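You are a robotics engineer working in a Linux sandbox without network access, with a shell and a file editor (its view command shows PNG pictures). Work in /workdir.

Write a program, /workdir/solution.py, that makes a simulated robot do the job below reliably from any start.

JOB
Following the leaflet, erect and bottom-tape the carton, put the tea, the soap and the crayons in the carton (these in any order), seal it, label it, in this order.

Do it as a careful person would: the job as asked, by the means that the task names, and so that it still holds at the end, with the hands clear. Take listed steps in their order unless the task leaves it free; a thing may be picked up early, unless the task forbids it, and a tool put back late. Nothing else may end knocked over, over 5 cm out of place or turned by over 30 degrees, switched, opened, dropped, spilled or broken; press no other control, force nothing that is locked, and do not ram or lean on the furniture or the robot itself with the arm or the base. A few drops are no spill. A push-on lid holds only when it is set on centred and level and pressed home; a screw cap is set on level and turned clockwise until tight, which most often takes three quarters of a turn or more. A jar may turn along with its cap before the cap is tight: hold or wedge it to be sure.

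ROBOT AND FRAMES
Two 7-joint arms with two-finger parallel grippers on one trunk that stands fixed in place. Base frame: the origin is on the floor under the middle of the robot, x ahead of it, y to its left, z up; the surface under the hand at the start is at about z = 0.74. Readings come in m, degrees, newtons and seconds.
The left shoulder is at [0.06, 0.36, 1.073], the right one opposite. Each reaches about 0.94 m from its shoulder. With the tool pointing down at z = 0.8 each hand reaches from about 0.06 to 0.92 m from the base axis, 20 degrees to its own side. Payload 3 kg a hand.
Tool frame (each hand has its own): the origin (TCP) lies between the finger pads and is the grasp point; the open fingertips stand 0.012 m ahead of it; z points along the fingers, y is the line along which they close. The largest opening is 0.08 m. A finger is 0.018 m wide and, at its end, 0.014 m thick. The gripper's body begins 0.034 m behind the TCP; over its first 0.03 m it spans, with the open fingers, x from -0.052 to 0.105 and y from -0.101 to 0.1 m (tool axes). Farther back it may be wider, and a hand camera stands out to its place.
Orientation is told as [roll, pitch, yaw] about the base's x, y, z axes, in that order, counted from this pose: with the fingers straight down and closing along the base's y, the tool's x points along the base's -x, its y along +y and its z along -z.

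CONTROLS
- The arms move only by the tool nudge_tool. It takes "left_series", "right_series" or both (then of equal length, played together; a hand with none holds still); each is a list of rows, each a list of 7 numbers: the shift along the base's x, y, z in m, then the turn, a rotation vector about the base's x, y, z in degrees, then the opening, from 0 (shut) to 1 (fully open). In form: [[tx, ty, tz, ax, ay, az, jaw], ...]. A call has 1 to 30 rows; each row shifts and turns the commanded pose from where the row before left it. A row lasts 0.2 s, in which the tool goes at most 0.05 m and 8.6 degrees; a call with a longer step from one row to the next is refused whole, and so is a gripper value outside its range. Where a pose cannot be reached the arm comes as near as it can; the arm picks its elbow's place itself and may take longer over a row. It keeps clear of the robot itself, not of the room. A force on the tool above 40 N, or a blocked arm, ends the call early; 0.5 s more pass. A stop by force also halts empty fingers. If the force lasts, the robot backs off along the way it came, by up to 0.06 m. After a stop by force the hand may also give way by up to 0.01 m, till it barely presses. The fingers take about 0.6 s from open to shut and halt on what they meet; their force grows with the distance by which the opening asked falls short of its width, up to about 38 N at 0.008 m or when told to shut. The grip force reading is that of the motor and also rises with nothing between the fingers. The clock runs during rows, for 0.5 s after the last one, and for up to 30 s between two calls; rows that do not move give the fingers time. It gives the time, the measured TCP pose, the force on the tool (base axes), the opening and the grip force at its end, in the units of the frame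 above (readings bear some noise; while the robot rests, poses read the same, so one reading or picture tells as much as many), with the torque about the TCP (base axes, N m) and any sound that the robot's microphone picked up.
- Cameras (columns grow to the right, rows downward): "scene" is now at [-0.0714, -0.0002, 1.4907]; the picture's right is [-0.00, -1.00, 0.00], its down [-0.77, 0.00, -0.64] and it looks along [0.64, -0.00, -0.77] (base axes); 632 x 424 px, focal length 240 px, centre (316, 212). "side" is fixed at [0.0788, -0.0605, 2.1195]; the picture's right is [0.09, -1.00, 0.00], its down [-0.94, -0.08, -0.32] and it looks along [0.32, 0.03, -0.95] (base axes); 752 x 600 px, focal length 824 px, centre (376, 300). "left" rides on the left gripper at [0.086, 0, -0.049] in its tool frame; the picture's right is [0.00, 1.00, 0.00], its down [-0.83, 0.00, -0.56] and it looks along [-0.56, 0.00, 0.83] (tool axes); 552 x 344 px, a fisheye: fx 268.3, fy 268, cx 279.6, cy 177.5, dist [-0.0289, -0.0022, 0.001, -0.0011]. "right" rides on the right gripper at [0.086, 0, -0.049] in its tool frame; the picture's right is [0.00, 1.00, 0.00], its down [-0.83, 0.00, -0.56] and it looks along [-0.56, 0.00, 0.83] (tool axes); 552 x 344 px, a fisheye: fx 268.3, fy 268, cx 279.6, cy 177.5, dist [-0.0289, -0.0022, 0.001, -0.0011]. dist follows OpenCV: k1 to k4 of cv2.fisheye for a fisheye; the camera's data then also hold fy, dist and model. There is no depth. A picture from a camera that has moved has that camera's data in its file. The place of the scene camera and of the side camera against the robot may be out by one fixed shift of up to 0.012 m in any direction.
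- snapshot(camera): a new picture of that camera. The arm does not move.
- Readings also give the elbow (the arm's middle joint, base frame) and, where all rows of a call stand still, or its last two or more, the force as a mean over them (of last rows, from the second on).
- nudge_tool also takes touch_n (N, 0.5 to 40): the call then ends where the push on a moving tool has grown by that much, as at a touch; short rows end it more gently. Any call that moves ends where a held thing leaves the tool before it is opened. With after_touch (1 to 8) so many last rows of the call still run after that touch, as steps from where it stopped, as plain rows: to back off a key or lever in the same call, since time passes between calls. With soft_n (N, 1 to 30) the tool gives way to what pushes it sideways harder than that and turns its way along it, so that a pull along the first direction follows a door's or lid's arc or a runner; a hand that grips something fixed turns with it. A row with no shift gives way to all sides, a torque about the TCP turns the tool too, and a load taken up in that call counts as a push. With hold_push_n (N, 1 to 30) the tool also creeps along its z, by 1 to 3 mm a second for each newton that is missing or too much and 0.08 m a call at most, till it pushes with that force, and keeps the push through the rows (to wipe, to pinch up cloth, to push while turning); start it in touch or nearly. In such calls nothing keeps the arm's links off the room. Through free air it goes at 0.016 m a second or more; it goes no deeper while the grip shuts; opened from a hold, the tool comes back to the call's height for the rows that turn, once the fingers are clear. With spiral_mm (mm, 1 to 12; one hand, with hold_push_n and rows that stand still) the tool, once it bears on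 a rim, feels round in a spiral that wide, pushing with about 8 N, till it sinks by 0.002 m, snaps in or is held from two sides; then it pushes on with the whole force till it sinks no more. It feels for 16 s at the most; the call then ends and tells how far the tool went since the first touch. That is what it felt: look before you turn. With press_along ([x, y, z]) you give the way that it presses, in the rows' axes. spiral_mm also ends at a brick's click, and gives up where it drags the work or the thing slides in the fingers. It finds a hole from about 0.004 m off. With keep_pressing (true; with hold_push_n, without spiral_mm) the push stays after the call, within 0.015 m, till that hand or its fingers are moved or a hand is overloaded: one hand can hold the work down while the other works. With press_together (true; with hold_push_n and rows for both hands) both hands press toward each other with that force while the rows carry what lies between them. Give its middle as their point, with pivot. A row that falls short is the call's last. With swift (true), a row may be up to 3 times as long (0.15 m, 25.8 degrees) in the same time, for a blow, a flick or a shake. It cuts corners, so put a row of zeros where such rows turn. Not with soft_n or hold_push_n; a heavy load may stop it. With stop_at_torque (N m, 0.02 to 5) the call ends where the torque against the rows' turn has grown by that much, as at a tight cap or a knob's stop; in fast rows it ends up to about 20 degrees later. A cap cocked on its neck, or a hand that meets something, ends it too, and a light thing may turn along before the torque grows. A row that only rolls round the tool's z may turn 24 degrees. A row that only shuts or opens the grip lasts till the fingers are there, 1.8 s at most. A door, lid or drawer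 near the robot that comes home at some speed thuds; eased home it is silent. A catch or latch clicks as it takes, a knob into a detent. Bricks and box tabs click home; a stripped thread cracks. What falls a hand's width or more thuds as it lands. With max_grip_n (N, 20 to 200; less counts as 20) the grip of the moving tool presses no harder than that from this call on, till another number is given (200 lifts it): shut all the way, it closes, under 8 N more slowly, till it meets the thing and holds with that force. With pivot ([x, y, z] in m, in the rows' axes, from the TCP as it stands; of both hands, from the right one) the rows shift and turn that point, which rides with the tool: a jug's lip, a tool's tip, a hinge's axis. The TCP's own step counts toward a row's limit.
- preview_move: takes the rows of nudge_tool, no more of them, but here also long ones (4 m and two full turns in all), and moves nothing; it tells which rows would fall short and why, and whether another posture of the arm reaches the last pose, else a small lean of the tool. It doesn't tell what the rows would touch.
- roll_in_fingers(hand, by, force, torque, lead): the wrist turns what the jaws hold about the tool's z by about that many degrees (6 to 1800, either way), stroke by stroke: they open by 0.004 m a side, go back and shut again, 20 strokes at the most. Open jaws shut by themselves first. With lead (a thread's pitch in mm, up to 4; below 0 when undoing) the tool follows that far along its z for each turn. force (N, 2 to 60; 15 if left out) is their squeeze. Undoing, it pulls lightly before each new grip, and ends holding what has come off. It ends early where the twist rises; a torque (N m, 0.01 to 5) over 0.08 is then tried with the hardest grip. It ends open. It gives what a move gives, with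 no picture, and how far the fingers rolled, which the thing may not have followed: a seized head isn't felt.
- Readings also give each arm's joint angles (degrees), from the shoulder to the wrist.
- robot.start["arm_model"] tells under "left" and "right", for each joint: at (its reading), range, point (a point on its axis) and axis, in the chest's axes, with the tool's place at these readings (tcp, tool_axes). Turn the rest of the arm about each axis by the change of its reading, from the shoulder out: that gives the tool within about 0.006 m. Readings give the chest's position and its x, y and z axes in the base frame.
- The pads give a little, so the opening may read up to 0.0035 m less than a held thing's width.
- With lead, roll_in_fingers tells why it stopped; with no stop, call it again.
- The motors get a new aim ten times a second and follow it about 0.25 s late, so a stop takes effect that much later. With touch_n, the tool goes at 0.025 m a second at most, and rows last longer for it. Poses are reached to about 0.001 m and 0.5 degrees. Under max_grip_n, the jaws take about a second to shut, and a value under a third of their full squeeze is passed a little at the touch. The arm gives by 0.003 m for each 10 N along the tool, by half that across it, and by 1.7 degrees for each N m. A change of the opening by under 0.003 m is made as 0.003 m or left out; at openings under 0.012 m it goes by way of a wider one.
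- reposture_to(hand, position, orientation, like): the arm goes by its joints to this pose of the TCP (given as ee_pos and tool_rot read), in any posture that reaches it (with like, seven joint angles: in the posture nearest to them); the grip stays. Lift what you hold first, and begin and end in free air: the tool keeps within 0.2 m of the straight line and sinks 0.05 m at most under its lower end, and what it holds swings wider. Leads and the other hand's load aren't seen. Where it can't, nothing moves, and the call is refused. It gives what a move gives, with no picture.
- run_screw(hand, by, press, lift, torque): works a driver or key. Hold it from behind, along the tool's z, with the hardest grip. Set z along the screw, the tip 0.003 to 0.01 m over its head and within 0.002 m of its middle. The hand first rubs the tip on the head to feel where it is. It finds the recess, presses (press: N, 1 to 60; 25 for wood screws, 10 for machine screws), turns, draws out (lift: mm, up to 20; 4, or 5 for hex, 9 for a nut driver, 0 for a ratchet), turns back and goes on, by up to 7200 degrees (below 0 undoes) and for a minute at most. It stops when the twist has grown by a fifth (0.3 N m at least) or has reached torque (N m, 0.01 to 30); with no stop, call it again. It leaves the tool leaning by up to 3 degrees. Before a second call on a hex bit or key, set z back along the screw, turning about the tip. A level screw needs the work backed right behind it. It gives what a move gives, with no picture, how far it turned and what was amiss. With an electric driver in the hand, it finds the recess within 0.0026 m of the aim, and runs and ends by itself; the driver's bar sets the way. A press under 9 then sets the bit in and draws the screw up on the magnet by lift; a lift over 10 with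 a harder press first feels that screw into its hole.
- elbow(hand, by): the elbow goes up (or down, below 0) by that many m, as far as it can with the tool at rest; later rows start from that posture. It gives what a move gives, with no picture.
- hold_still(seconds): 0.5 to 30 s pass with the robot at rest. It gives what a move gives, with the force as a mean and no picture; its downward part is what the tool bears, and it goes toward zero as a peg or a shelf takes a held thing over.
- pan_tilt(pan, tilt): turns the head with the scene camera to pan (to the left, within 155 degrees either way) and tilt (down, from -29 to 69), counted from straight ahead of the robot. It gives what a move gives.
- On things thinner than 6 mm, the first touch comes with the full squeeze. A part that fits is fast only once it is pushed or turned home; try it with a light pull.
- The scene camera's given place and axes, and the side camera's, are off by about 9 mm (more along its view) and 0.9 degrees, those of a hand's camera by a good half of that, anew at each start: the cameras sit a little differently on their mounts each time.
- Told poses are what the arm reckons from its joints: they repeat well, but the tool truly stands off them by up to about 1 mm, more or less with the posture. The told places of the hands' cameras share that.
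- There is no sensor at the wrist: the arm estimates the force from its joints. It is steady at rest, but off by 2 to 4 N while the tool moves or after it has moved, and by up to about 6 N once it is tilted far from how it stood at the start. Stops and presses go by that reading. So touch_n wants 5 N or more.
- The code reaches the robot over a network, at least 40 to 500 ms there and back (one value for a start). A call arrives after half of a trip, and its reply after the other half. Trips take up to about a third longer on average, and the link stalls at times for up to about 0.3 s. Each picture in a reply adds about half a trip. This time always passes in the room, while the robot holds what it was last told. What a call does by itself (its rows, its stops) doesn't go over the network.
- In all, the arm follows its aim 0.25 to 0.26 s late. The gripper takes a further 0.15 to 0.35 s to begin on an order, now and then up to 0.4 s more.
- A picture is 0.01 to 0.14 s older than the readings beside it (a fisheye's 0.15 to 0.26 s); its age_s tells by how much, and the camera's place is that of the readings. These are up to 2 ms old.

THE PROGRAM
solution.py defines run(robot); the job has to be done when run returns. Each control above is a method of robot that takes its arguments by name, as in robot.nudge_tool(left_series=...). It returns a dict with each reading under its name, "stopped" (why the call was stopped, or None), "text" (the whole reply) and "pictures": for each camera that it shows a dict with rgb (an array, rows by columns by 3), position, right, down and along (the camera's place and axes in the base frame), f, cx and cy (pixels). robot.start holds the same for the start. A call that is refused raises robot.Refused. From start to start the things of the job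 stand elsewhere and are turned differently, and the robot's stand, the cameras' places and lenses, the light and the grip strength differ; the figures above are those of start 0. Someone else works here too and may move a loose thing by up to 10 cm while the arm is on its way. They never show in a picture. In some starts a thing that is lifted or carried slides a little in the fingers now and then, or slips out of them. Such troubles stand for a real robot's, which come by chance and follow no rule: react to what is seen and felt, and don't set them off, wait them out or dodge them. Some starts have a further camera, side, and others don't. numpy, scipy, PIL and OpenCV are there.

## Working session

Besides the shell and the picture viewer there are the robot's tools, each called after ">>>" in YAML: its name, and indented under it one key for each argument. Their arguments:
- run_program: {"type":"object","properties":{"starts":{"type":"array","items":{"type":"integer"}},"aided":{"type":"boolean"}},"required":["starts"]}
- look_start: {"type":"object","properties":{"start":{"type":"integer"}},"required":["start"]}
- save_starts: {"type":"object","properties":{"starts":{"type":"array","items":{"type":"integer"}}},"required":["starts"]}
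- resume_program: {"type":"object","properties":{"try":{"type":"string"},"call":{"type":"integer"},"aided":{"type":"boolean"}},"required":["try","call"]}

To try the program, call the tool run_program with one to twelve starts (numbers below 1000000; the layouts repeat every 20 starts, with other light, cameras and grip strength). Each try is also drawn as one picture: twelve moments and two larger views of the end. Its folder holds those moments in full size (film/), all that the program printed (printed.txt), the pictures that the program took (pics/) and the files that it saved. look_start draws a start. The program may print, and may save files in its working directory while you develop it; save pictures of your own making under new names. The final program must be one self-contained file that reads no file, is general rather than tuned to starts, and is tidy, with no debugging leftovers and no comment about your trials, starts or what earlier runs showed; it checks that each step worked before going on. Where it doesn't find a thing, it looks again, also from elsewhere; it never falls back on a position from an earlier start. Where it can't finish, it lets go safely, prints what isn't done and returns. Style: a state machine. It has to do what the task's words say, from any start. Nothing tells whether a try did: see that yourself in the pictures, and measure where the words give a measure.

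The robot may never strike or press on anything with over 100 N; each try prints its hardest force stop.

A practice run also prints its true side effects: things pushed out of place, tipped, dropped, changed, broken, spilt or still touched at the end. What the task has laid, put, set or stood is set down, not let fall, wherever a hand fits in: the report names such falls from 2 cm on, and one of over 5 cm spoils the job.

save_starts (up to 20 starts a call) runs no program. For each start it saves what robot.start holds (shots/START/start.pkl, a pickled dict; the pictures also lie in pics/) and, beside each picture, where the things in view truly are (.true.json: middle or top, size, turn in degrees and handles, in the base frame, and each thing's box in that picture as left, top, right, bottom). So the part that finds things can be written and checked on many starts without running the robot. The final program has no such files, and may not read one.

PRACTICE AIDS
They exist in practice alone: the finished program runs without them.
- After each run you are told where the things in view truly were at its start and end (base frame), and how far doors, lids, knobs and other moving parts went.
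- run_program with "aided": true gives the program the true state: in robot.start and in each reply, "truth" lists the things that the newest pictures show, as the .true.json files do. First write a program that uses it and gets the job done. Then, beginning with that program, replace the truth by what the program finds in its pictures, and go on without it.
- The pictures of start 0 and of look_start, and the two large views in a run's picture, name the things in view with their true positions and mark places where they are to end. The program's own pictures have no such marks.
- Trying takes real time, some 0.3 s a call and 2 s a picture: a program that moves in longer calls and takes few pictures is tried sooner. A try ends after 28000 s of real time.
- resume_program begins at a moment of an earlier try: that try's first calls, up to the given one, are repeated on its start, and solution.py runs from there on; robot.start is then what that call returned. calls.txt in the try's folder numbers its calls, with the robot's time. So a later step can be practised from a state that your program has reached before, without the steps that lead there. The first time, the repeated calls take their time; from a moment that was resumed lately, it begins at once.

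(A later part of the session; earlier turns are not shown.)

```bash
cd /workdir; bash T 086 | head -40; cat src/a_base.py src/a_pic.py
```

```text
80@217 (0,0.0) 0,-7[4] -7,-6rr[-4] 0,-8[-3] (2,2.8) p-8 p-8 p-3r p1 -2,0r[0] (2,2.8) -2,6rrrrr 0,1rr[-1] (1,3.1) 7,-6r 6,-5r[4] 5,-9[5] 6,-6S[3] 0,-7[3]
80@475 (0,1.0) 0,-8[4] -9,-7rr[-3] 0,-7[-5] (2,3.6) p-7 p-7 p-3r p1 0,1r[-3] (2,3.5) -1,5rrrr 0,2r[-2] (2,3.5) 7,-6r 6,-7r[1] 4,-8[0] 6,-6S[2] -1,-8[4]
81@237 (0,0.0) -3,-4[6] -11,-6rr[-5] -4,-4[-6] (3,3.1) p-4 p-3 p3r -4,3r[-1] (3,3.0) -5,5rrrrr -6,4rr[-1] (2,3.2) 2,-4r 0,-4r[5] 0,-4[3] 2,-4S[4] -3,-6[1]
81@494 (0,0.2) -3,-4[7] -12,-5rr[-8] -5,-6[-7] (3,3.3) p-7 p-5 p1r -5,4r[0] (3,3.2) -4,4rrrr -5,4r[0] (2,3.8) 1,-4r 0,-4r[3] 0,-6[2] 1,-5S[4] -5,-5[3]
82@237 (1,-0.3) -4,0[3] -11,-1rr[-8] -5,1[-6] (1,3.4) p1 p1 p8r -6,7r[0] (2,3.4) -6,10rrrr -5,9rr[1] (1,3.9) 1,2r 1,2r[0] 0,-1[1] 2,1S[0] -6,-1[-1]
82@499 (0,-0.2) -5,0[2] -12,0rr[-7] -4,0[-5] (2,2.9) p0 p1 p6r p6 p11 -6,11r[-1] (2,2.6) -6,12rrrrr -6,9r[0] (1,3.4) 1,2rr 0,1[1] 0,-1SrSrS[4] -4,0[4]
84@244 (0,0.0) 0,-4[4] -9,-5rr[-9] -1,-5[-8] (3,2.9) p-4 p-4 p-3 p5r -2,3r[-3] (4,2.7) -2,7rrrrr -1,5rr[-3] (1,3.2) 4,-3rr 1,-4[2] 1,-5S[1] -1,-5[-2]
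84@529 (0,0.0) 0,-4[3] -8,-6rr[-10] -1,-4[-9] (3,3.3) p-4 p-5 p2r p4 -1,4r[-4] (3,3.2) -2,6rrrrr 0,5r[-1] (2,3.7) 3,-5r 2,-5r[-1] 2,-4S[-1] 0,-5[3]
85@258 (1,-0.4) 1,-4[3] -6,-5rr[-10] 1,-4[-9] (3,2.6) p-4 p-3 p3r -1,4r[-2] (4,2.4) 1,2rrrr -1,2rr[0] (2,3.1) 6,-3r 6,-3r[2] 5,-5S[4] 1,-5[3]
85@513 (-1,0.3) 2,-3[4] -6,-5rr[-7] 1,-4[-7] (2,3.7) p-4 p-1 p3r 0,3r[-2] (3,3.5) 2,5rrrr 1,5rr[1] (1,4.3) 5,-2r 5,-2r[7] 5,-5S[7] 2,-4[8]
88@291 (0,0.1) 0,0[3] -7,-2rr[-10] -1,2[-8] (3,3.5) p1 p2 p9r -2,6r[-2] (3,3.1) -1,4rrrr -1,6rr[-2] (2,3.1) 4,0rr 3,0[2] 2,-1S[0] -1,-1[-2]
88@549 (0,0.3) -1,1[3] -7,-2rr[-9] -2,-1[-6] (3,3.4) p0 p0 p4r p9 -4,8r[1] (3,3.6) -3,9rrrr -2,8r[0] (2,3.3) 1,1r 0,1[-1] 4,1S[0] -2,0[3]
90@217 (0,0.3) 4,-1[4] -4,-3rr[-4] 3,-1[-3] (1,3.5) p-2 p0 p6r 2,5r[2] (1,3.3) 2,8rrrrr 2,7rr[1] (0,3.7) 10,0r 8,0r[3] 8,-2[3] 9,-2S[3] 4,-2[1]
90@474 (0,0.3) 3,-1[5] -6,-1rr[-3] 1,-2[-4] (1,3.5) p-1 p-2 p5r 2,5r[1] (2,3.4) 2,9rrrr 1,9r[3] (1,3.6) 10,-1rr 8,-1r[2] 7,-3S[4] 1,-4[3]
91@237 (1,-0.0) -1,-4[5] -8,-6rr[-6] -1,-5[-6] (2,3.4) p-5 p-4 p1r p4 -2,2r[-2] (2,3.4) -2,8rrrrr -1,6rr[0] (1,3.6) 6,-4r 5,-4r[0] 4,-5[-2] 7,-4S[-1] -1,-4[-1]
91@516 (0,0.4) -1,-4[2] -8,-2rr[-7] -1,-5[-5] (2,3.5) p-4 p-4 p0r p3 -2,3r[-1] (2,3.4) -2,4rrrrr -3,4r[0] (2,3.5) 6,-3r 5,-3r[0] 3,-6[3] 6,-4S[1] 0,-5[2]
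92@243 (0,0.3) -2,-4[6] -7,-5rr[-5] -2,-3[-3] (2,3.3) p-4 p-3 p4r p4 -2,6r[-1] (2,3.2) -4,5rrr -3,5rr[0] (1,3.6) 5,-2r 3,-4r[-1] 3,-4S[-1] -1,-2[-1]
92@550 (0,0.0) 0,-3[2] -10,-3rr[-8] 0,-4[-8] (2,3.6) p-3 p-4 p3r p5 -2,4r[-3] (2,3.6) -2,7rrrr -2,6r[-1] (0,4.1) 4,-3r 4,-3r[1] 4,-4S[3] 0,-5[4]
93@259 (0,-0.1) -2,-1[4] -8,-3rr[-7] -2,-2[-4] (2,3.0) p-2 p-2 p5r -3,6r[-1] (2,2.8) -2,6rrrr -2,9rr[-1] (1,3.4) 6,-1r 6,-1r[3] 4,-2[3] 7,-2S[3] -1,-2[1]
93@518 (0,0.1) -1,-2[6] -10,-1rr[-5] -1,-1[-5] (2,3.4) p0 p0 p3r p7 -2,8r[0] (2,3.5) 0,12rrrrr -2,9r[0] (2,3.5) 6,-1r 4,-1r[1] 5,-2[1] 6,-2S[1] 0,-1[2]
94@257 (1,0.0) 0,-6[3] -7,-9rr[-10] 0,-8[-8] (3,3.9) p-8 p-7 p-2r p0 -1,-1r[-1] (4,3.6) -2,1rrrr -2,0rr[-1] (3,3.5) 5,-7r 4,-7r[0] 2,-9[2] 3,-9S[0] 0,-9[2]
94@514 (0,0.2) 0,-7[6] -6,-8rr[-9] 0,-6[-9] (3,4.0) p-6 p-6 p-2r p2 -1,0r[-1] (4,3.8) -2,4rrrr -1,2r[-1] (1,4.1) 3,-6r 2,-6[-1] 2,-8[-1] 3,-6S[-2] 0,-8[1]
97@224 (0,0.1) -3,-1[4] -8,-4rr[-7] -2,-2[-8] (2,3.0) p-1 p-1 p1 p6r -2,6r[-1] (2,3.0) -3,8rrrrr -3,8rr[-2] (2,2.9) 4,0r 4,-2r[2] 3,-4[0] 4,-2S[2] 0,-3[0]
97@501 (1,-0.2) -1,0[1] -7,-2rr[-9] -2,-1[-7] (2,3.0) p-2 p-1 p3 p6r -2,7r[-2] (2,3.1) -2,9rrrrr -2,7r[-2] (2,2.6) 5,0r 3,-3r[-2] 4,-3[0] 6,-2S[-2] 0,-2[-2]
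"""Erects, bottom-tapes, packs, seals and labels a carton with two arms.

The job is a state machine (class Job). Every state measures what it works on with the hand
cameras, acts, checks the outcome and names the next state. Lengths are in m, angles in degrees.
"""
from collections import Counter, namedtuple
from contextlib import suppress
from copy import copy
from itertools import combinations, permutations, product

import cv2
import numpy as np
from scipy.optimize import least_squares
from scipy.spatial.transform import Rotation

# ---------------------------------------------------------------------------- sizes of things

TABLE = 0.74
LENGTH, WIDTH, CARD, FLAP = 0.204, 0.144, 0.0035, 0.071     # carton, between the middles of its walls
RIM = {'bottom': 0.172, 'top': 0.103}                       # height of the long hinges of the end that is up
FLAT = (0.344, 0.243)                                       # the carton as it lies folded
GOODS = {'tea': (0.075, 0.05, 0.06), 'soap': (0.085, 0.052, 0.034), 'crayons': (0.1, 0.048, 0.028)}
LABEL = (0.113, 0.066)
FEEDER = (0.118, 0.12, 0.075)
LEAFLET, LEAFLET_SLOPE = (0.193, 0.42, 0.265), 0.5
GUN_GRIP = np.array([-0.026, -0.016, 0.029])                # on the handle, from the lying gun's middle
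ROLLER = np.array([0.168, -0.037, 0.0])                     # the gun's roller, from that grip
HUB, HUB_RADIUS = np.array([0.067, -0.024, -0.026]), 0.036  # the hub of its roll, in the gripping tool's axes
LENS = np.array([0.086, 0.0, -0.049])                       # a hand's camera, in the tool's axes
HANDS = ('left', 'right')
SIDE = {'left': 1, 'right': -1}

# ---------------------------------------------------------------------------- geometry

X, Y, UP = np.eye(3)
SHOULDER = {hand: np.array([0.06, 0.36 * side, 1.073]) for hand, side in SIDE.items()}
DOWN = np.diag([-1.0, 1.0, -1.0])                           # the tool's axes with the fingers straight down


def vec(*parts):
    return np.array(parts, float)


def unit(v):
    return v / np.maximum(np.linalg.norm(v, axis=-1, keepdims=True), 1e-12)


def sin(angle):
    return np.sin(np.radians(angle))


def cos(angle):
    return np.cos(np.radians(angle))


def acos(value):
    return np.degrees(np.arccos(np.clip(value, -1, 1)))


def wrap(angle, period=360):
    return (angle + period / 2) % period - period / 2


def level(angle):
    """The level unit vector with this heading."""
    return np.array([cos(angle), sin(angle), 0 * angle]).T


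def heading_of(v):
    return np.degrees(np.arctan2(v[..., 1], v[..., 0]))


def turn(rotation_vector):
    return Rotation.from_rotvec(rotation_vector, degrees=True).as_matrix()


def turn_between(start, end):
    return Rotation.from_matrix(end @ start.T).as_rotvec(degrees=True)


class Spot:
    """A place on the table with a heading: a points ahead, n to the left. Calling it gives a point."""

    def __init__(self, x, y, heading):
        self.x, self.y, self.heading = x, y, heading
        self.origin, self.a, self.n = vec(x, y, TABLE), level(heading), level(heading + 90)
        self.axes = np.stack([self.a, self.n, UP], 1)

    def __call__(self, ahead=0.0, left=0.0, up=0.0):
        return self.origin + self.axes @ vec(ahead, left, up)

    def __iter__(self):
        return iter((self.x, self.y, self.heading))

    def __repr__(self):
        return f'({self.x:.3f}, {self.y:.3f}) heading {self.heading:.1f}'

    def world(self, points):
        return self.origin + np.asarray(points) @ self.axes.T

    def local(self, points):
        return (points - self.origin) @ self.axes

    def moved(self, ahead=0.0, left=0.0, by=0.0):
        return Spot(*self(ahead, left)[:2], self.heading + by)

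    def toward(self, other, share):
        x, y, _ = self.origin + share * (other.origin - self.origin)
        return Spot(x, y, self.heading + share * wrap(other.heading - self.heading))

    def near(self, other, distance, angle):
        return (np.linalg.norm(self.origin - other.origin) < distance
                and abs(wrap(self.heading - other.heading)) <= angle)


class Pose(namedtuple('Pose', 'p R jaw', defaults=[None])):
    """The TCP, the tool's axes and the opening (None: as it is)."""

    def shifted(self, by):
        return self._replace(p=self.p + by)

    def raised(self, by):
        return self.shifted(by * UP)

    def at_height(self, height):
        return self.raised(TABLE + height - self.p[2])

    def opened(self, jaw):
        return self._replace(jaw=jaw)


def tool_axes(z, x):
    z = unit(z)
    x = unit(x - z * (x @ z))
    return np.stack([x, np.cross(z, x), z], 1)


def leaning(toward, angle, camera_up=False):
    """Fingers tilted from straight down toward a level direction; the camera is behind or above them."""
    side = 1 if camera_up else -1
    return tool_axes(toward * sin(angle) - UP * cos(angle), side * (toward * cos(angle) + UP * sin(angle)))


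def touching(point, R, jaw=None, with_part=(0, 0, 0.012)):
    """The pose that brings a part of the hand (by default the fingertips) to a point."""
    return Pose(point - R @ vec(*with_part), R, jaw)


def looking(eye, target, ahead=None):
    """The pose that puts the hand's camera at eye, aimed at target, the fingers on the side ahead."""
    along = unit(target - eye)
    ahead = unit(along * vec(1, 1, 0)) if ahead is None else ahead
    down = unit(ahead - along * (ahead @ along))
    R = tool_axes(0.827 * along - 0.562 * down, -0.562 * along - 0.827 * down)
    return touching(eye, R, 1.0, LENS)


# ---------------------------------------------------------------------------- moving the arms

def posture(hand, p, R):
    """The seven joint angles with which an arm, its elbow up, takes a pose (or many places p)."""
    upper, lower = 0.3266, 0.3928                   # shoulder to elbow to wrist
    flange = p - 0.207 * R[:, 2] - SHOULDER[hand]
    forearm, under = unit(flange * (1, 1, 0)), -UP
    for _ in range(6):
        across = forearm @ R[:, :2]
        bent = np.where(((forearm - under / 2) @ R[:, :2] * across).sum(-1) < 0, -1, 1)     # the wrist bends a little backward too
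        back = -unit(across) * bent[..., None]
        wrist = flange + 0.088 * back @ R[:, :2].T
        out, reach = unit(wrist * (1, 1, 0)), np.clip(np.linalg.norm(wrist, axis=-1), 0.1, 0.719)
        slope = acos(unit(wrist)[..., 2])
        lean = slope - acos((reach ** 2 + upper ** 2 - lower ** 2) / (2 * reach * upper)) - 14.6
        pitch = slope + acos((reach ** 2 + lower ** 2 - upper ** 2) / (2 * reach * lower)) + 12.1
        forearm, under = (sin(angle)[..., None] * out + cos(angle)[..., None] * UP for angle in (pitch, pitch + 90))
    mirror = -SIDE[hand]
    return np.stack([mirror * heading_of(out), lean, 0 * lean, pitch - lean,
                     mirror * np.degrees(np.arctan2(bent * (np.cross(forearm, under) @ R[:, 2]), bent * (under @ R[:, 2]))),
                     bent * acos(forearm @ R[:, 2]), wrap(45 - mirror * heading_of(back)) - 45], -1)


def strain(hand, p, R):
    """0 where an arm takes a pose with ease, about 1 where one of its joints comes to its end."""
    _, _, _, elbow, twist, bend, last = np.moveaxis(posture(hand, p, R), -1, 0)
    return np.max([(90 - elbow) / 45, (65 - elbow) / 20, (elbow - 158) / 14, (abs(twist) - 125) / 35, (-10 - bend) / 20,
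                   (abs(last + 45) - 135) / 30, 0 * elbow], 0)


class Trouble(Exception):
    """A step did not go as meant."""


class Arms:
    """Moves the hands through lists of poses and keeps the newest readings."""

    MIDDLE_YAW = {'left': -40, 'right': 25}     # a hand never turns through the yaw opposite to this
    PARK = {'left': looking(vec(0.4, 0.6, 1.24), vec(0.56, 0.44, TABLE), X),
            'right': looking(vec(0.38, -0.32, 1.24), vec(0.56, -0.22, TABLE), X)}

    def __init__(self, robot):
        self.robot, self.reading, self.heard = robot, robot.start, ''
        self.aim = {h: self.pose(h).opened(min(1.0, self.width(h) / 0.08)) for h in HANDS}

    def pose(self, hand):
        R = Rotation.from_euler('xyz', self.reading[hand + '_tool_rot'], degrees=True).as_matrix() @ DOWN
        return Pose(vec(*self.reading[hand + '_ee_pos']), R)

    def width(self, hand):
        return self.reading[hand + '_width']

    def force(self, hand):
        return vec(*self.reading[hand + '_wrist_force'])

    def holds(self, hand):
        return self.aim[hand].jaw == 0 and self.width(hand) > 0.012

    def call(self, control, **arguments):
        self.reading = getattr(self.robot, control)(**arguments)
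        self.heard += ' '.join(line for line in self.reading['text'].splitlines() if line.startswith('heard'))
        if self.reading['stopped']:
            self.aim = {h: self.pose(h).opened(self.aim[h].jaw) for h in HANDS}
            raise Trouble(self.reading['stopped'])

    def wait(self, seconds):
        self.call('hold_still', seconds=seconds)

    def tilt_and_yaw(self, hand, R):
        axis = np.cross(-UP, R[:, 2])
        tilt = unit(axis) * np.degrees(np.arctan2(np.linalg.norm(axis), -R[2, 2]))
        yaw = heading_of(-turn(-tilt) @ R[:, 0])
        return vec(tilt[0], tilt[1], self.MIDDLE_YAW[hand] + wrap(yaw - self.MIDDLE_YAW[hand]))

    def between(self, hand, start, end, count):
        """count poses that lead from start to end, the tilt and the yaw changing evenly."""
        a, b = self.tilt_and_yaw(hand, start.R), self.tilt_and_yaw(hand, end.R)
        jaw = start.jaw if end.jaw is None else end.jaw
        poses = []
        for share in np.arange(1, count + 1) / count:
            v = a + share * (b - a)
            poses.append(Pose(start.p + share * (end.p - start.p), turn(v * (1, 1, 0)) @ turn(v * UP) @ DOWN, jaw))
        return poses

    def go(self, left=(), right=(), step=0.04, exact=True, **options):
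        """Both hands pass their poses in time with each other, at most step a row."""
        ways = {h: list(way) for h, way in zip(HANDS, (left, right)) if len(way)}
        paths = {h: [self.aim[h]] for h in ways}
        for i in range(max(map(len, ways.values()))):
            ends = {h: way[min(i, len(way) - 1)] for h, way in ways.items()}
            count = 1
            for h, end in ends.items():
                start = paths[h][-1]
                change = self.tilt_and_yaw(h, end.R) - self.tilt_and_yaw(h, start.R)
                count = max(count, np.linalg.norm(end.p - start.p) / step, (np.hypot(*change[:2]) + abs(change[2])) / 8)
            for h, end in ends.items():
                paths[h] += self.between(h, paths[h][-1], end, int(np.ceil(count)))
        self.follow({h: path[1:] for h, path in paths.items()}, exact, **options)

    def follow(self, paths, exact, **options):
        while any(paths.values()):
            series = {}
            for h in paths:
                part, paths[h] = [self.aim[h]] + paths[h][:30], paths[h][30:]
                series[h + '_series'] = [[*map(float, b.p - a.p), *map(float, turn_between(a.R, b.R)), float(b.jaw)]
                                         for a, b in zip(part, part[1:])]
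                self.aim[h] = part[-1]
            self.call('nudge_tool', **series, **options)
            short = [h for h in paths if any(key.startswith(h + ' hand out of reach') for key in self.reading)]
            for h in short:
                meant, self.aim[h] = self.aim[h], self.pose(h).opened(self.aim[h].jaw)
                miss = np.linalg.norm(meant.p - self.aim[h].p) + np.linalg.norm(turn_between(meant.R, self.aim[h].R)) / 500
                if miss > (0.012 if exact else 0.1):
                    raise Trouble(f'the {h} hand cannot reach its pose')
            if short and any(paths.values()):
                return self.go(**paths, exact=exact, **options)

    def move(self, hand, *poses, **options):
        self.go(**{hand: poses}, **options)

    def grip(self, hand, jaw):
        self.move(hand, self.aim[hand].opened(jaw))
        return self.width(hand)

    def lower(self, hand, pose):
        """Brings what a hand holds down to a pose, or till it rests on something: it may have slid in the fingers."""
        with suppress(Trouble):
            self.move(hand, pose.opened(None), step=0.003, touch_n=16)

    def press(self, hand, pose, force):
        """Brings a hand down on something at about this pose, till it bears on it with that force."""
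        self.move(hand, pose.raised(0.006), step=0.015)
        self.move(hand, pose.raised(-0.001), step=0.003)
        for _ in range(6):
            missing = force - self.force(hand)[2]
            if missing < 3:
                return
            self.move(hand, self.aim[hand].raised(-min(missing / 3500, 0.004)), step=0.002)
        raise Trouble(f'there is nothing under the {hand} hand')

    def travel(self, exact=True, **goals):
        """Hands rise clear of everything on the table, swing over their goals and come down to them."""
        low = {h: [self.aloft(self.aim[h])] for h in goals if self.aim[h].p[2] < TABLE + 0.31}
        if low:
            self.go(**low, exact=False)
        for h in [h for h in goals if not self.swing(h, self.aloft(goals[h]))]:
            self.cross(h, self.aloft(goals[h]))
        self.go(**{h: [goal] for h, goal in goals.items()}, exact=exact)

    @staticmethod
    def aloft(pose):
        return pose.at_height(max(0.33, pose.p[2] - TABLE))

    def swing(self, hand, pose):
        """Goes to a pose by the joints and so sheds the crooked posture that builds up over rows. Tells whether it could."""
        joints = posture(hand, pose.p, pose.R)
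        if np.linalg.norm(pose.p - self.aim[hand].p) < 0.03 and abs(joints - self.reading[hand + '_joint angles']).max() < 15:
            return True
        try:
            self.call('reposture_to', hand=hand, position=pose.p.tolist(), like=joints.tolist(),
                      orientation=Rotation.from_matrix(pose.R @ DOWN).as_euler('xyz', degrees=True).tolist())
        except self.robot.Refused:
            return False
        self.aim[hand] = pose.opened(self.aim[hand].jaw)
        return True

    def cross(self, hand, pose):
        """Goes through free air: by the joints if that can be done, else by rows."""
        if not self.swing(hand, pose):
            self.move(hand, pose, exact=False)
            self.straighten(hand)

    def straighten(self, hand):
        self.call('elbow', hand=hand, by=0.3)
        self.swing(hand, self.aim[hand])

    def park(self, *hands):
        """Takes hands out of the way, to where they overlook the table."""
        away = [h for h in hands or HANDS if np.linalg.norm(self.aim[h].p - self.PARK[h].p) > 0.005]
        if away:
            self.travel(**{h: self.PARK[h] for h in away})
# ---------------------------------------------------------------------------- pictures

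class Camera:
    """A hand's fisheye camera. mount: how far it sits off its told place (a shift and a turn in its own axes)."""

    def __init__(self, told, mount=np.zeros(6)):
        axes = np.array([told['right'], told['down'], told['along']], float).T
        self.shift = axes @ mount[:3]
        self.eye, self.axes = told['position'] + self.shift, axes @ turn(mount[3:])
        self.focal, self.centre = vec(told['f'], told['fy']), vec(told['cx'], told['cy'])
        self.stretch = np.r_[np.flip(told['dist']), 1]

    def project(self, points):
        local = (points - self.eye) @ self.axes
        angle = np.minimum(np.arctan2(np.hypot(local[..., 0], local[..., 1]), local[..., 2]), 1.5)[..., None]
        return self.centre + self.focal * unit(local[..., :2]) * angle * np.polyval(self.stretch, angle ** 2)

    def rays(self, pixels):
        flat = (pixels - self.centre) / self.focal
        angles = np.linspace(0, 1.5, 300)
        angle = np.interp(np.linalg.norm(flat, axis=-1, keepdims=True), angles * np.polyval(self.stretch, angles ** 2), angles)
        return np.concatenate([unit(flat) * np.sin(angle), np.cos(angle)], -1) @ self.axes.T


def sample(image, pixels):
    """An image's values at any array of pixel places; 0 outside it."""
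    flat = pixels.reshape(-1, 2).astype(np.float32)
    rows = np.resize(flat, (len(flat) // 1024 + 1, 1024, 2))
    values = cv2.remap(image, rows, None, cv2.INTER_LINEAR)
    return values.reshape(-1, *image.shape[2:])[:len(flat)].reshape(pixels.shape[:-1] + image.shape[2:])


def grid(xs, ys, z):
    return np.stack(np.broadcast_arrays(np.asarray(xs)[:, None], np.asarray(ys), z), -1)


def landmarks(told):
    """SIFT features of a picture, found in its view from above: their pixels and their descriptors."""
    camera, step = Camera(told), 0.0016
    plane = grid(np.arange(0.2, 1.3, step), np.arange(-0.6, 0.85, step), TABLE + 0.03)
    grey = cv2.cvtColor(told['rgb'], cv2.COLOR_RGB2GRAY)
    grey = cv2.convertScaleAbs(grey, alpha=200 / max(np.percentile(grey, 90), 1))
    points, descriptors = cv2.SIFT_create(1200, contrastThreshold=0.02).detectAndCompute(sample(grey, camera.project(plane)), None)
    return camera.project(plane[0, 0] + np.array([(*point.pt[::-1], 0) for point in points]) * step), descriptors


def fit_mounts(views):
    """The mounts of both cameras with which the rays to the same landmarks meet. views: (hand, picture) pairs."""
    features = [landmarks(told) for _, told in views]
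    pairs = []
    for i, j in combinations(range(len(views)), 2):
        matches = cv2.BFMatcher().knnMatch(features[i][1], features[j][1], k=2)
        matches = [(best.queryIdx, best.trainIdx) for best, other in matches if best.distance < 0.8 * other.distance]
        if matches:
            pairs.append([(k, features[k][0][list(indices)]) for k, indices in zip((i, j), zip(*matches))])
    usual = np.tile((0.004, 0.004, 0.005, 0.4, 0.4, 0.4), (2, 1))

    def misses(values):
        mounts = dict(zip(HANDS, values.reshape(2, 6) * usual))
        cameras = [Camera(told, mounts[hand]) for hand, told in views]
        out = []
        for (i, first), (j, second) in pairs:
            a, b, base = cameras[i].rays(first), cameras[j].rays(second), unit(cameras[j].eye - cameras[i].eye)
            out.append(cameras[i].focal[0] * (np.cross(a, b) @ base) / np.sqrt(2 - (a @ base) ** 2 - (b @ base) ** 2))
        return np.concatenate(out)

    values = np.zeros(12)
    for pixels in (12, 4, 1.5):
        sound = abs(misses(values)) < pixels
        values = least_squares(lambda v: np.r_[misses(v)[sound], 0.15 * v], values, loss='soft_l1', f_scale=pixels / 5).x
    return dict(zip(HANDS, values.reshape(2, 6) * usual))


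def log_colours(told):
    """For each pixel: red over green, green over blue, and green, as logarithms."""
    return np.log(cv2.GaussianBlur(told['rgb'].astype(np.float32), (0, 0), 0.8) + 4) @ np.float32([[1, 0, 0], [-1, 1, 1], [0, -1, 0]])


def table_colour(pictures):
    """The commonest colour where the table is, of those between the paper's and the card's."""
    places = grid(np.arange(0.45, 0.8, 0.025), np.arange(-0.25, 0.75, 0.025), TABLE)
    seen = np.vstack([sample(log_colours(told), Camera(told).project(places)).reshape(-1, 3) for told in pictures])
    seen = seen[seen[:, 2] > 3]
    warmth = seen[:, 0] + seen[:, 1]
    seen = seen[abs(warmth - np.percentile(warmth, 46)) < 0.1]
    alike = np.linalg.norm((seen[:, None] - seen) * (1, 1, 0.1), axis=2) < 0.03
    return np.median(seen[alike[alike.sum(1).argmax()]], 0)


def ramp(values, none, full):
    return np.clip((values - none) / (full - none), 0, 1)


def closed(mask, size):
    return cv2.morphologyEx(mask, cv2.MORPH_CLOSE, np.ones((size, size)))


class Picture(Camera):
    """A hand camera's picture, its colours counted from the table's."""

    TINTS = {'card': (0.16, 0.19), 'tape': (0.36, 0.52), 'red': (0.8, -0.04), 'paper': (-0.05, -0.1), 'feeder': (-0.11, -0.21),
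             'tea': (-0.3, 0.09), 'soap': (0.02, 0.3), 'crayons': (-0.36, -0.5)}

    def __init__(self, told, mount, table):
        super().__init__(told, mount)
        self.colour = log_colours(told) - table
        rows, columns = np.indices(self.colour.shape[:2])
        across, down = (columns - self.centre[0]) / self.focal[0], (rows - self.centre[1]) / self.focal[1]
        fingers = (down > 0.24 + np.maximum(abs(across) - 0.6, 0)) & (abs(across) > 0.27) | (down > 0.55)
        self.lit = np.hypot(across, down) < 0.99
        self.clear = np.float32(self.lit & ~fingers)
        smooth = cv2.GaussianBlur(self.colour * np.float32((1.5, 1.5, 1)), (0, 0), 0.8)
        slope = ((cv2.Sobel(smooth, -1, 1, 0) + 1j * cv2.Sobel(smooth, -1, 0, 1)) ** 2).sum(2) / 64
        slope /= np.sqrt(abs(slope)) + 1e-9                     # its angle is twice that of an edge's normal
        slope = cv2.GaussianBlur(np.dstack([slope.real, slope.imag]), (0, 0), 1.0)
        strongest = cv2.blur(cv2.dilate(np.linalg.norm(slope, axis=2), np.ones((7, 7))), (5, 5))
        self.edges = np.dstack([slope / np.hypot(strongest, 0.012)[..., None], self.clear])

    def tinted(self, name):
        """How surely, from 0 to 1, each pixel has the hue of a thing."""
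        tint = (self.colour[..., 0] + 1j * self.colour[..., 1]) / complex(*self.TINTS[name])
        return np.float32(ramp(tint.real, 0.4, 0.7) * ramp(abs(np.angle(tint, deg=True)), 28, 18)) * self.clear

    def white(self, least=-0.1):
        return self.tinted('paper') * ramp(self.colour[..., 2], least - 0.15, least)

    def bare(self):
        return ramp(np.hypot(self.colour[..., 0], self.colour[..., 1]), 0.06, 0.04) * self.clear

    def at(self, image, points):
        return sample(image, self.project(points))

    def sees(self, points, faces):
        """Which points are hidden by none of some rectangles."""
        corner, sides = faces[:, 0] - self.eye, faces[:, (1, 3)] - faces[:, :1]
        normal, sight = np.cross(sides[:, 0], sides[:, 1]), points - self.eye
        share = (corner * normal).sum(1) / (sight @ normal.T + 1e-15)
        hidden = share < 0.992
        for side in sides[:, 0], sides[:, 1]:
            hidden &= abs((share * (sight @ side.T) - (corner * side).sum(1)) / (side * side).sum(1) - 0.5) < 0.5
        return ~hidden.any(-1)
```

```bash
cd /workdir; cat src/a_shapes.py src/b_eyes.py
```

```text
# ---------------------------------------------------------------------------- fitting shapes to pictures

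def face(middle, along, up):
    """The rectangle that rises by up from a side with this middle."""
    return [middle - along / 2, middle + along / 2, middle + along / 2 + up, middle - along / 2 + up]


def cuboid(size, foot=(0, 0, 0)):
    a, n, up = np.diag(size)
    sides = [face(s * across / 2, along, up) for s in (1, -1) for across, along in ((a, n), (n, a))]
    return np.array(sides + [face(up - a / 2, n, a), face(-a / 2, n, a)]) + foot


def agreement(faces, picture, mask):
    """The area of a shape's silhouette, the mask's sum over it, the length of its edges in view and how much of that shows."""
    shares = np.arange(16)[:, None] / 16
    ring = (faces[:, :, None] * (1 - shares) + np.roll(faces, -1, 1)[:, :, None] * shares).reshape(len(faces), -1, 3)
    pixels = picture.project(ring)
    cover = np.zeros(mask.shape, np.uint8)
    for polygon in np.int32(pixels[:, ::2] * 16):
        cv2.fillPoly(cover, [polygon], 1, shift=4)
    piece = np.roll(pixels[:, ::2], -1, 1) - pixels[:, ::2]
    real, imaginary, clear = np.moveaxis(sample(picture.edges, pixels[:, 1::2]), -1, 0)
    shown = np.maximum(-real * cos(2 * heading_of(piece)) - imaginary * sin(2 * heading_of(piece)), 0) ** 2
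    length = np.linalg.norm(piece, axis=-1)
    breadth = 2 * abs((pixels[:, 1::2, 0] * piece[..., 1]).sum(1)) / length.sum(1)      # the edges of a face seen edge-on count once
    length *= clear * picture.sees(ring[:, 1::2], faces) * np.interp(breadth, (2, 6), (0.5, 1))[:, None]
    area = cv2.countNonZero(cover)
    return area * cv2.mean(picture.clear, cover)[0], area * cv2.mean(mask, cover)[0], length.sum(), (length * shown).sum()


def climb(score, values, steps, halvings):
    """The values near these with the highest score, sought in ever smaller steps."""
    best, moves = score(values), np.diag(steps)[np.nonzero(steps)]
    for _ in range(halvings):
        start = None
        while start is not values:
            start = values
            for move in (*moves, *-moves, None):
                trial = 2 * values - start if move is None else values + move
                if (value := score(trial)) > best:
                    values, best = trial, value
        moves = moves / 2
    return values


Fit = namedtuple('Fit', 'rank score spot rest shape')


class Shape:
    """How a thing looks, and the spot where it is expected. Its values: x, y, heading and the rest of what can change about it."""

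    rest, steps, headings, tries = (), (0.008, 0.008, 6), range(0, 360, 15), 6
    patch, patch_size, overhang = (0, 0, 0), 0.1, 0.0   # where on the thing most of its colour is, and how far off the table at most
    least_cover, least_edges = 0.5, 0.3

    def __init__(self, guess=None):
        self.guess = guess

    def faces(self, values):
        return Spot(*values).world(self.own_faces)

    def plausible(self, values, pictures):
        return True

    def rank(self, values, pictures):
        """A shape of a higher rank is preferred wherever it fits."""
        return 0

    def candidates(self, pictures, masks, table):
        """Spots with all headings, where the pictures show most of the thing's colour on the table."""
        places = grid(np.arange(0.15, 1.15, 0.01), np.arange(-0.65, 0.9, 0.01), TABLE + self.patch[2])
        shown = sum(p.at(np.maximum(mask - 0.25, 0), places) for p, mask in zip(pictures, masks))
        clear = sum(p.at(p.clear, places) for p in pictures)
        share = cv2.GaussianBlur(shown / (clear + 0.5) * (table.margin(places) > -self.overhang), (0, 0), self.patch_size / 0.01)
        for _ in range(2):
            peak = places[np.unravel_index(share.argmax(), share.shape)]
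            share[np.linalg.norm(places - peak, axis=-1) < 2 * self.patch_size] = 0
            yield from (Spot(*peak[:2], heading).moved(-self.patch[0], -self.patch[1]) for heading in self.headings)

    def fit(self, pictures, table=None):
        """The fit that explains the pictures best, near the guess or anywhere on a table; None if it is poor."""
        masks = [np.float32(self.mask(p)) * p.clear for p in pictures]

        def totals(values):
            faces = self.faces(values)
            return np.sum([agreement(faces, *view) for view in zip(pictures, masks)], 0)

        def rough(values):
            return totals(values) @ (0, 1, 0, 0.5)

        def fine(values):
            return totals(values) @ (0, 1, -3, 12)

        starts = [vec(*self.guess, *self.rest)] if self.guess else []
        if table:
            starts += sorted((vec(*spot, *self.rest) for spot in self.candidates(pictures, masks, table)), key=rough)[-self.tries:]
        fits = [self.polish(fine, climb(rough, start, 2 * vec(*self.steps), 3)) for start in starts]
        best = max(fits, key=lambda values: (self.plausible(values, pictures), fine(values)))
        hops = [np.r_[best[:2] + size * level(best[2] + by)[:2], best[2:]] for size in (0.007, 0.014) for by in range(0, 360, 90)]
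        best = self.polish(fine, max([best] + [climb(fine, hop, vec(*self.steps) / 4, 2) for hop in hops], key=fine))
        area, covered, length, shown = totals(best)
        self.dbg = round(float(covered / (area + 1)), 2), round(float(shown / (length + 1)), 2), round(fine(best))
        if area > 200 and covered > self.least_cover * area and shown > self.least_edges * length and self.plausible(best, pictures):
            return Fit(self.rank(best, pictures), fine(best), Spot(*best[:2], wrap(best[2])), best[3:], self)
        return None

    def polish(self, score, values):
        return climb(score, values, vec(*self.steps) / 2, 5)


def best_fit(shapes, pictures, table=None):
    return max(filter(None, (shape.fit(pictures, table) for shape in shapes)), key=lambda fit: (fit.rank, fit.score), default=None)


class GoodShape(Shape):
    headings, patch_size, least_cover, least_edges = range(0, 180, 15), 0.035, 0.0, 0.35

    def __init__(self, name, size, guess=None):
        super().__init__(guess)
        self.name, self.size, self.own_faces, self.patch = name, size, cuboid(size), 0.7 * size[2] * UP

    def mask(self, picture):
        return np.maximum(2 * picture.tinted(self.name), 1.2 * closed(picture.white(-0.5), 7)) - 1


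class FlatShape(Shape):
    name, steps = 'flat carton', (0.008, 0.008, 3)
    own_faces = np.array([face(vec(a, -0.0008, z), FLAT[1] * Y, vec(length, 0, rise))
                          for a, z, length, rise in ((-0.1725, 0.007, 0.14, 0.005), (-0.0325, 0.0127, 0.202, 0))])

    def mask(self, picture):
        return 2 * closed(picture.tinted('card'), 7) - 1

    def plausible(self, values, pictures):
        """The dark slots between the flaps are behind the middle."""
        slots = [Spot(*values).world(grid(a + np.arange(-0.012, 0.013, 0.002), np.r_[-0.11:-0.06:8j, 0.06:0.11:8j], 0.011))
                 for a in (-0.031, 0.031)]
        behind, ahead = (sum(np.ptp(p.at(p.colour[..., 2] * p.clear, slot).mean(1)) for p in pictures) for slot in slots)
        return behind > ahead


class GunShape(Shape):
    """The red parts of the lying gun: its handle and the middle of its hub."""

    name, headings, patch, patch_size, overhang = 'tape gun', range(0, 360, 5), (0.046, 0.008, 0.056), 0.03, 0.08
    own_faces = np.vstack([cuboid((0.133, 0.021, 0.023), (-0.086, -0.0175, 0.0175)), [face(patch - 0.024 * X, 0.048 * Y, 0.048 * X)]])

    def mask(self, picture):
        return 2 * picture.tinted('red') - 1


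class FlippedGunShape(GunShape):
    """The gun lying on its other side, where its frame hides most of the hub."""

    patch = (-0.095, 0.018, 0.038)
    own_faces = np.vstack([cuboid((0.112, 0.021, 0.023), (-0.096, 0.018, 0.015)), [face(vec(0.016, -0.031, 0.052), 0.014 * Y, 0.04 * X)]])


def fit_hub(picture, hand):
    """The middle of the held gun's red hub, which fills the hand's picture, in the tool's axes; None if it is not there."""
    bright = picture.colour[..., 2] - np.median(picture.colour[..., 2])
    pixels = np.argwhere((picture.lit & (bright < 0.8))[::5, ::5])[:, ::-1] * 5
    pixels = pixels[picture.rays(pixels) @ hand.R[:, 2] < cos(38)]      # right before the lens the hub is too near to show
    eye, rays = LENS + picture.shift @ hand.R, picture.rays(pixels) @ hand.R
    dark_rim = ramp(closed(bright, 31) - bright, 0.3, 0.5)
    red = sample(ramp(picture.colour[..., 0] - picture.colour[..., 1], 0.2, 0.3) * (1 - dark_rim), pixels)

    def misses(hub):
        normal = vec(HUB[2] - hub[2], 0, HUB[0])        # the gun pivots about the grip
        on_hub = eye - hub + rays * ((hub - eye) @ normal / np.maximum(rays @ normal, 1e-6))[:, None]
        return ramp(np.linalg.norm(on_hub, axis=1) - HUB_RADIUS, 0.001, -0.001) - red

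    fit = least_squares(misses, HUB, x_scale=0.001)
    return fit.x if abs(fit.fun).sum() < 0.5 * red.sum() else None


class FeederShape(Shape):
    """The feeder with the label that stands out of it, about the label's middle."""

    name, patch, patch_size, least_cover = 'label', (0.035, 0, 0.06), 0.06, 0.1
    own_faces = np.vstack([cuboid(FEEDER - vec(0.011, 0, 0.001), 0.0315 * X),
                           [face(vec(-LABEL[0] / 2, 0, FEEDER[2]), LABEL[1] * Y, LABEL[0] * X)]])

    def mask(self, picture):
        body = picture.tinted('feeder') * ramp(picture.colour[..., 2], -0.1, -0.3)
        return np.maximum(2 * body, 1.2 * closed(picture.white(), 9)) - 1


class LeafletShape(Shape):
    name, steps, headings, patch, least_cover = 'leaflet', (0.02, 0.02, 6), range(-45, 46, 15), (-0.04, 0, 0.11), 0.3
    own_faces = np.array([face(-LEAFLET[0] / 2 * X, LEAFLET[1] * Y, LEAFLET[2] * vec(LEAFLET_SLOPE, 0, 1))])

    def mask(self, picture):
        paper = picture.white()
        printed = cv2.dilate(np.float32(closed(paper, 15) - paper > 0.7), np.ones((31, 31)))
        return closed(paper, 25) * (1 + printed) - 1


# flaps: how far the near, far, left and right flap of the end that is up are folded in.
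Carton = namedtuple('Carton', 'box skew flaps end')
SEALED = (90, 90, 90, 90)
SEAM = grid(np.linspace(-0.095, 0.095, 20), (-0.008, 0.008), CARD)


class CartonShape(Shape):
    """The standing carton. The rest of its values are the skew and the four flaps."""

    name, steps, headings, tries = 'carton', (0.008, 0.008, 4, 4, 0, 0, 0, 0), range(-60, 91, 30), 2
    patch, patch_size, least_cover = (0, 0, 0.1), 0.08, 0.35

    def __init__(self, guess):
        super().__init__(guess.box)
        self.end, self.rest = guess.end, (guess.skew, *guess.flaps)
        self.sealed = guess.flaps == SEALED

    def faces(self, values):
        x, y, heading, skew, *flaps = values
        long, short = level(heading), level(heading + skew)
        along, out = np.array([short, short, long, long]), level(heading + vec(skew + 90, skew - 90, 90, -90))
        feet = vec(x, y, TABLE + 0.001) + [-0.1 * long, 0.1 * long, 0.07 * short, -0.07 * short] + 0.002 * out
        wall, flap, height, angle = np.array([(0.14, 0.14, 0.205, 0.205), (0.135, 0.135, 0.194, 0.194),
                                              RIM[self.end] + 0.001 - vec(CARD, CARD, 0, 0), flaps])[..., None]
        sides = np.hstack([face(feet, wall * along, height * UP),
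                           face(feet + height * UP, flap * along, FLAP * (UP * cos(angle) - out * sin(angle)))]).swapaxes(0, 1)
        return sides if self.end == 'bottom' else np.vstack([sides, [face(feet[0], WIDTH * short, LENGTH * long)]])

    def mask(self, picture):
        card = np.maximum(picture.tinted('card'), picture.tinted('tape'))
        return np.maximum(2 * card, ramp(picture.colour[..., 2], -1.2, -1.6)) - 1

    def plausible(self, values, pictures):
        """It looks the same from behind, but is never turned that far."""
        return abs(wrap(values[2] - 15)) < 90

    def rank(self, values, pictures):
        """Tape on the seam speaks for a sealed carton, the lack of it against."""
        seam = Spot(*values[:3]).world(SEAM + RIM[self.end] * UP)
        return self.sealed * (min(p.at(p.tinted('tape'), seam).mean() for p in pictures) - 0.3)

    def polish(self, fine, values):
        if self.sealed:
            return super().polish(fine, values)

        def score(trial):
            return fine(trial) - 12 * np.minimum(abs(trial[4:] - self.rest[1:]), 20).sum()

        for _ in range(2):
            values = climb(score, values, vec(*self.steps) / 2, 2)
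            for i in 6, 7, 4, 5:
                covered = max(values[6:]) > 25
                angles = range(-90, 70, 4) if i > 5 else [88] if covered else range(-30, 70, 4)
                values = max((np.r_[values[:i], angle, values[i + 1:]] for angle in angles), key=score)
        return climb(score, values, vec(0.004, 0.004, 2, 2, 0, 0, 4, 4) + vec(0, 0, 0, 0, 4, 4, 0, 0) * (not covered), 4)


class Table:
    """The outline of the table: the rectangle round all that the pictures show bare."""

    def __init__(self, pictures):
        places = grid(np.arange(0.1, 1.3, 0.004), np.arange(-0.7, 1.0, 0.004), TABLE)
        bare, clear = sum(p.at(p.bare(), places) for p in pictures), sum(p.at(p.clear, places) for p in pictures)
        bare = cv2.morphologyEx(np.uint8(bare > 0.4 * clear + 0.5), cv2.MORPH_OPEN, np.ones((6, 6)))
        _, parts, stats, _ = cv2.connectedComponentsWithStats(closed(bare, 25))
        corners = cv2.boxPoints(cv2.minAreaRect(np.float32(places[parts == 1 + stats[1:, cv2.CC_STAT_AREA].argmax(), :2])))
        self.corners = corners if cv2.contourArea(corners, True) > 0 else corners[::-1]

    def margin(self, points):
        """How far points lie within the outline."""
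        sides = unit(np.roll(self.corners, -1, 0) - self.corners)
        inward = np.c_[-sides[:, 1], sides[:, 0]]
        return (points[..., :2] @ inward.T - (self.corners * inward).sum(1)).min(-1)
# ---------------------------------------------------------------------------- seeing

def viewing(hand, target, offset):
    """The pose that looks at a target from about this offset, but not from too near the shoulder."""
    x, y, _ = target + offset - SHOULDER[hand]
    eye = target + offset + max(np.sqrt(max(0.33 ** 2 - y ** 2, 0)) - x, 0) * X
    return looking(eye, target, unit((target - eye + 0.12 * (target - SHOULDER[hand])) * (1, 1, 0) + max(eye[0] - target[0], 0) * X))


def overview(x, apart, z, aim, roll):
    return {h: looking(vec(x, 0.09 + side * apart, z), vec(aim, 0.09 + side * 0.19, TABLE), level(-side * roll))
            for h, side in SIDE.items()}


class Eyes:
    """Finds and checks things with the hand cameras."""

    OVERVIEWS = (overview(0.42, 0.39, 1.12, 0.62, 45), overview(0.3, 0.26, 1.08, 0.7, 0),
                 overview(0.45, 0.34, 1.15, 0.62, -50), overview(0.58, 0.29, 1.22, 0.6, 0))

    def __init__(self, robot, arms):
        self.robot, self.arms = robot, arms
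        self.mounts = self.colours = self.table = self.pictures = None

    def snapshots(self, poses):
        away = {h: pose for h, pose in poses.items() if np.linalg.norm(self.arms.aim[h].p - pose.p) > 0.02}
        if away:
            self.arms.travel(exact=False, **away)
        self.arms.wait(0.5)                             # a picture is older than the pose told with it
        return [(h, self.robot.snapshot(camera=h)['pictures'][h]) for h in poses]

    def develop(self, snapshots):
        self.pictures = [Picture(told, self.mounts[h], self.colours[h]) for h, told in snapshots]
        return self.pictures

    def look(self, **poses):
        return self.develop(self.snapshots(poses))

    def glance(self, hand):
        return self.look(**{hand: self.arms.aim[hand]})

    # ---- finding

    def survey(self):
        """Calibrates the cameras and finds everything: the layout, and the flat carton's spot."""
        snapshots = [snapshot for poses in self.OVERVIEWS for snapshot in self.snapshots(poses)]
        self.mounts = fit_mounts(snapshots)
        self.colours = {h: table_colour([told for hand, told in snapshots if hand == h]) for h in HANDS}
        pictures = self.develop(snapshots)
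        self.table = Table(pictures)

        def place(shape):
            return (shape.fit(pictures, self.table) or self.search([shape])).spot

        goods = {name: Block(place(GoodShape(name, size)), size) for name, size in GOODS.items()}
        return Layout(self.table, place(LeafletShape()), place(FeederShape()), place(GunShape()), goods), place(FlatShape())

    def search(self, shapes):
        """Looks the whole table over from other places."""
        for poses in (Arms.PARK, *self.OVERVIEWS):
            pictures = self.look(**{h: poses[h] for h in HANDS if not self.arms.holds(h)})
            if fit := best_fit(shapes, pictures, self.table):
                return fit
        raise Trouble(f'the {shapes[0].name} is not to be seen')

    def find(self, shapes, view):
        """Measures a thing that has one of these shapes. view gives the poses that see a spot well."""
        for _ in range(3):
            fit = best_fit(shapes, self.look(**view(shapes[0].guess)), self.table)
            if fit and fit.spot.near(shapes[0].guess, 0.04, 180):
                return fit
            fit = fit or self.search(shapes)
            for shape in shapes:
                shape.guess = fit.spot
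        raise Trouble(f'the {shapes[0].name} cannot be measured')

    def flat(self, guess):
        def view(flat):
            return {h: viewing(h, flat() + 0.03 * X, vec(-0.17, side * 0.2, 0.33)) for h, side in SIDE.items()}

        return self.find([FlatShape(guess)], view).spot

    def carton(self, *guesses):
        """The carton, which is about like one of some guesses: a Carton if it stands, a Spot if it lies flat."""
        def view(box):
            middle = box(up=RIM[guesses[0].end] - 0.04)
            return {h: viewing(h, middle + vec(0.02, -side * 0.03, 0), vec(-0.17, side * 0.25, 0.29))
                    for h, side in SIDE.items() if not self.arms.holds(h)}

        fit = self.find([CartonShape(guess) if isinstance(guess, Carton) else FlatShape(guess) for guess in guesses], view)
        return Carton(fit.spot, fit.rest[0], tuple(fit.rest[1:]), fit.shape.end) if len(fit.rest) else fit.spot

    def good(self, name, guess):
        def view(spot):
            return {'right': viewing('right', spot(), 0.3 * UP - 0.13 * unit((spot() - SHOULDER['right']) * (1, 1, 0)))}

        sizes = [size for size in permutations(GOODS[name]) if size[0] > size[1]]           # it may lie on any side
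        fit = self.find([GoodShape(name, size, guess.spot) for size in sizes], view)
        return Block(fit.spot, fit.shape.size)

    def gun(self, guess):
        """The lying gun's spot, and whether it is flipped."""
        def view(gun):
            return {'left': viewing('left', gun(0.01), 0.29 * UP - 0.11 * gun.a)}

        fit = self.find([GunShape(guess), FlippedGunShape(guess)], view)
        return fit.spot, isinstance(fit.shape, FlippedGunShape)

    def label(self, guess):
        def view(label):
            return {'right': looking(label(-0.09, -0.03, 0.29), label(-0.01, 0, FEEDER[2]), label.a)}

        return self.find([FeederShape(guess)], view).spot

    def hub(self):
        hub = fit_hub(*self.glance('left'), self.arms.pose('left'))
        if hub is None:
            raise Trouble("the gun's hub is not to be seen in the hand")
        return hub

    def gun_slip(self, gripped_hub):
        """How far the gun has slid along its handle since it was gripped, and by what angle it has pivoted."""
        moved = self.hub() - gripped_hub
        pivot = moved[2] / HUB[0]
        return vec(moved[0] + pivot * HUB[2], np.degrees(pivot))

    # ---- checking

    def share(self, colour, points):
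        """How many of some points have a colour in one of the latest pictures."""
        return np.max([p.at(p.tinted(colour), points) for p in self.pictures], 0).mean()

    def good_in_place(self, name, good):
        fit = GoodShape(name, good.size, good.spot).fit(self.glance('right'))
        return fit and fit.spot.near(good.spot, 0.008, 6)

    def gun_in_place(self, gun):
        self.glance('left')
        return self.share('red', gun.world(grid(np.linspace(-0.13, -0.06, 15), (-0.02, -0.014), 0.04))) > 0.8

    def flat_in_place(self, flat):
        self.glance('right')
        around = grid(np.linspace(-0.2, 0.2, 21), np.linspace(-0.15, 0.15, 16), 0.011)
        return self.share('card', flat.world(around[(abs(around[..., :2]) > vec(*FLAT) / 2 + 0.02).any(-1)])) < 0.15

    def holds(self, box, name):
        """Whether the latest pictures show a good through the open top of the carton."""
        top = box.world(grid(np.arange(-0.09, 0.09, 0.002), np.arange(-0.06, 0.06, 0.002), RIM['top']))
        return max(cv2.erode(p.at(p.tinted(name), top), np.ones((4, 4))).mean() for p in self.pictures) > 0.018

    def taped(self, box, rim):
        """Whether the tape on the seam goes on down the far wall."""
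        self.look(right=looking(box(0.2, -0.08, 0.37), box(0.22, -0.04), -level(60)))
        tab, beside = (self.share('tape', box.world(list(product([0.104], (-n, n), rim - np.linspace(0.01, 0.035, 8)))))
                       for n in (0.008, 0.045))
        return tab - beside > 0.2

    def labelled(self, label, height):
        return self.share('paper', label.world(grid(np.linspace(-0.04, 0.04, 17), np.linspace(-0.02, 0.02, 9), height))) > 0.4
```

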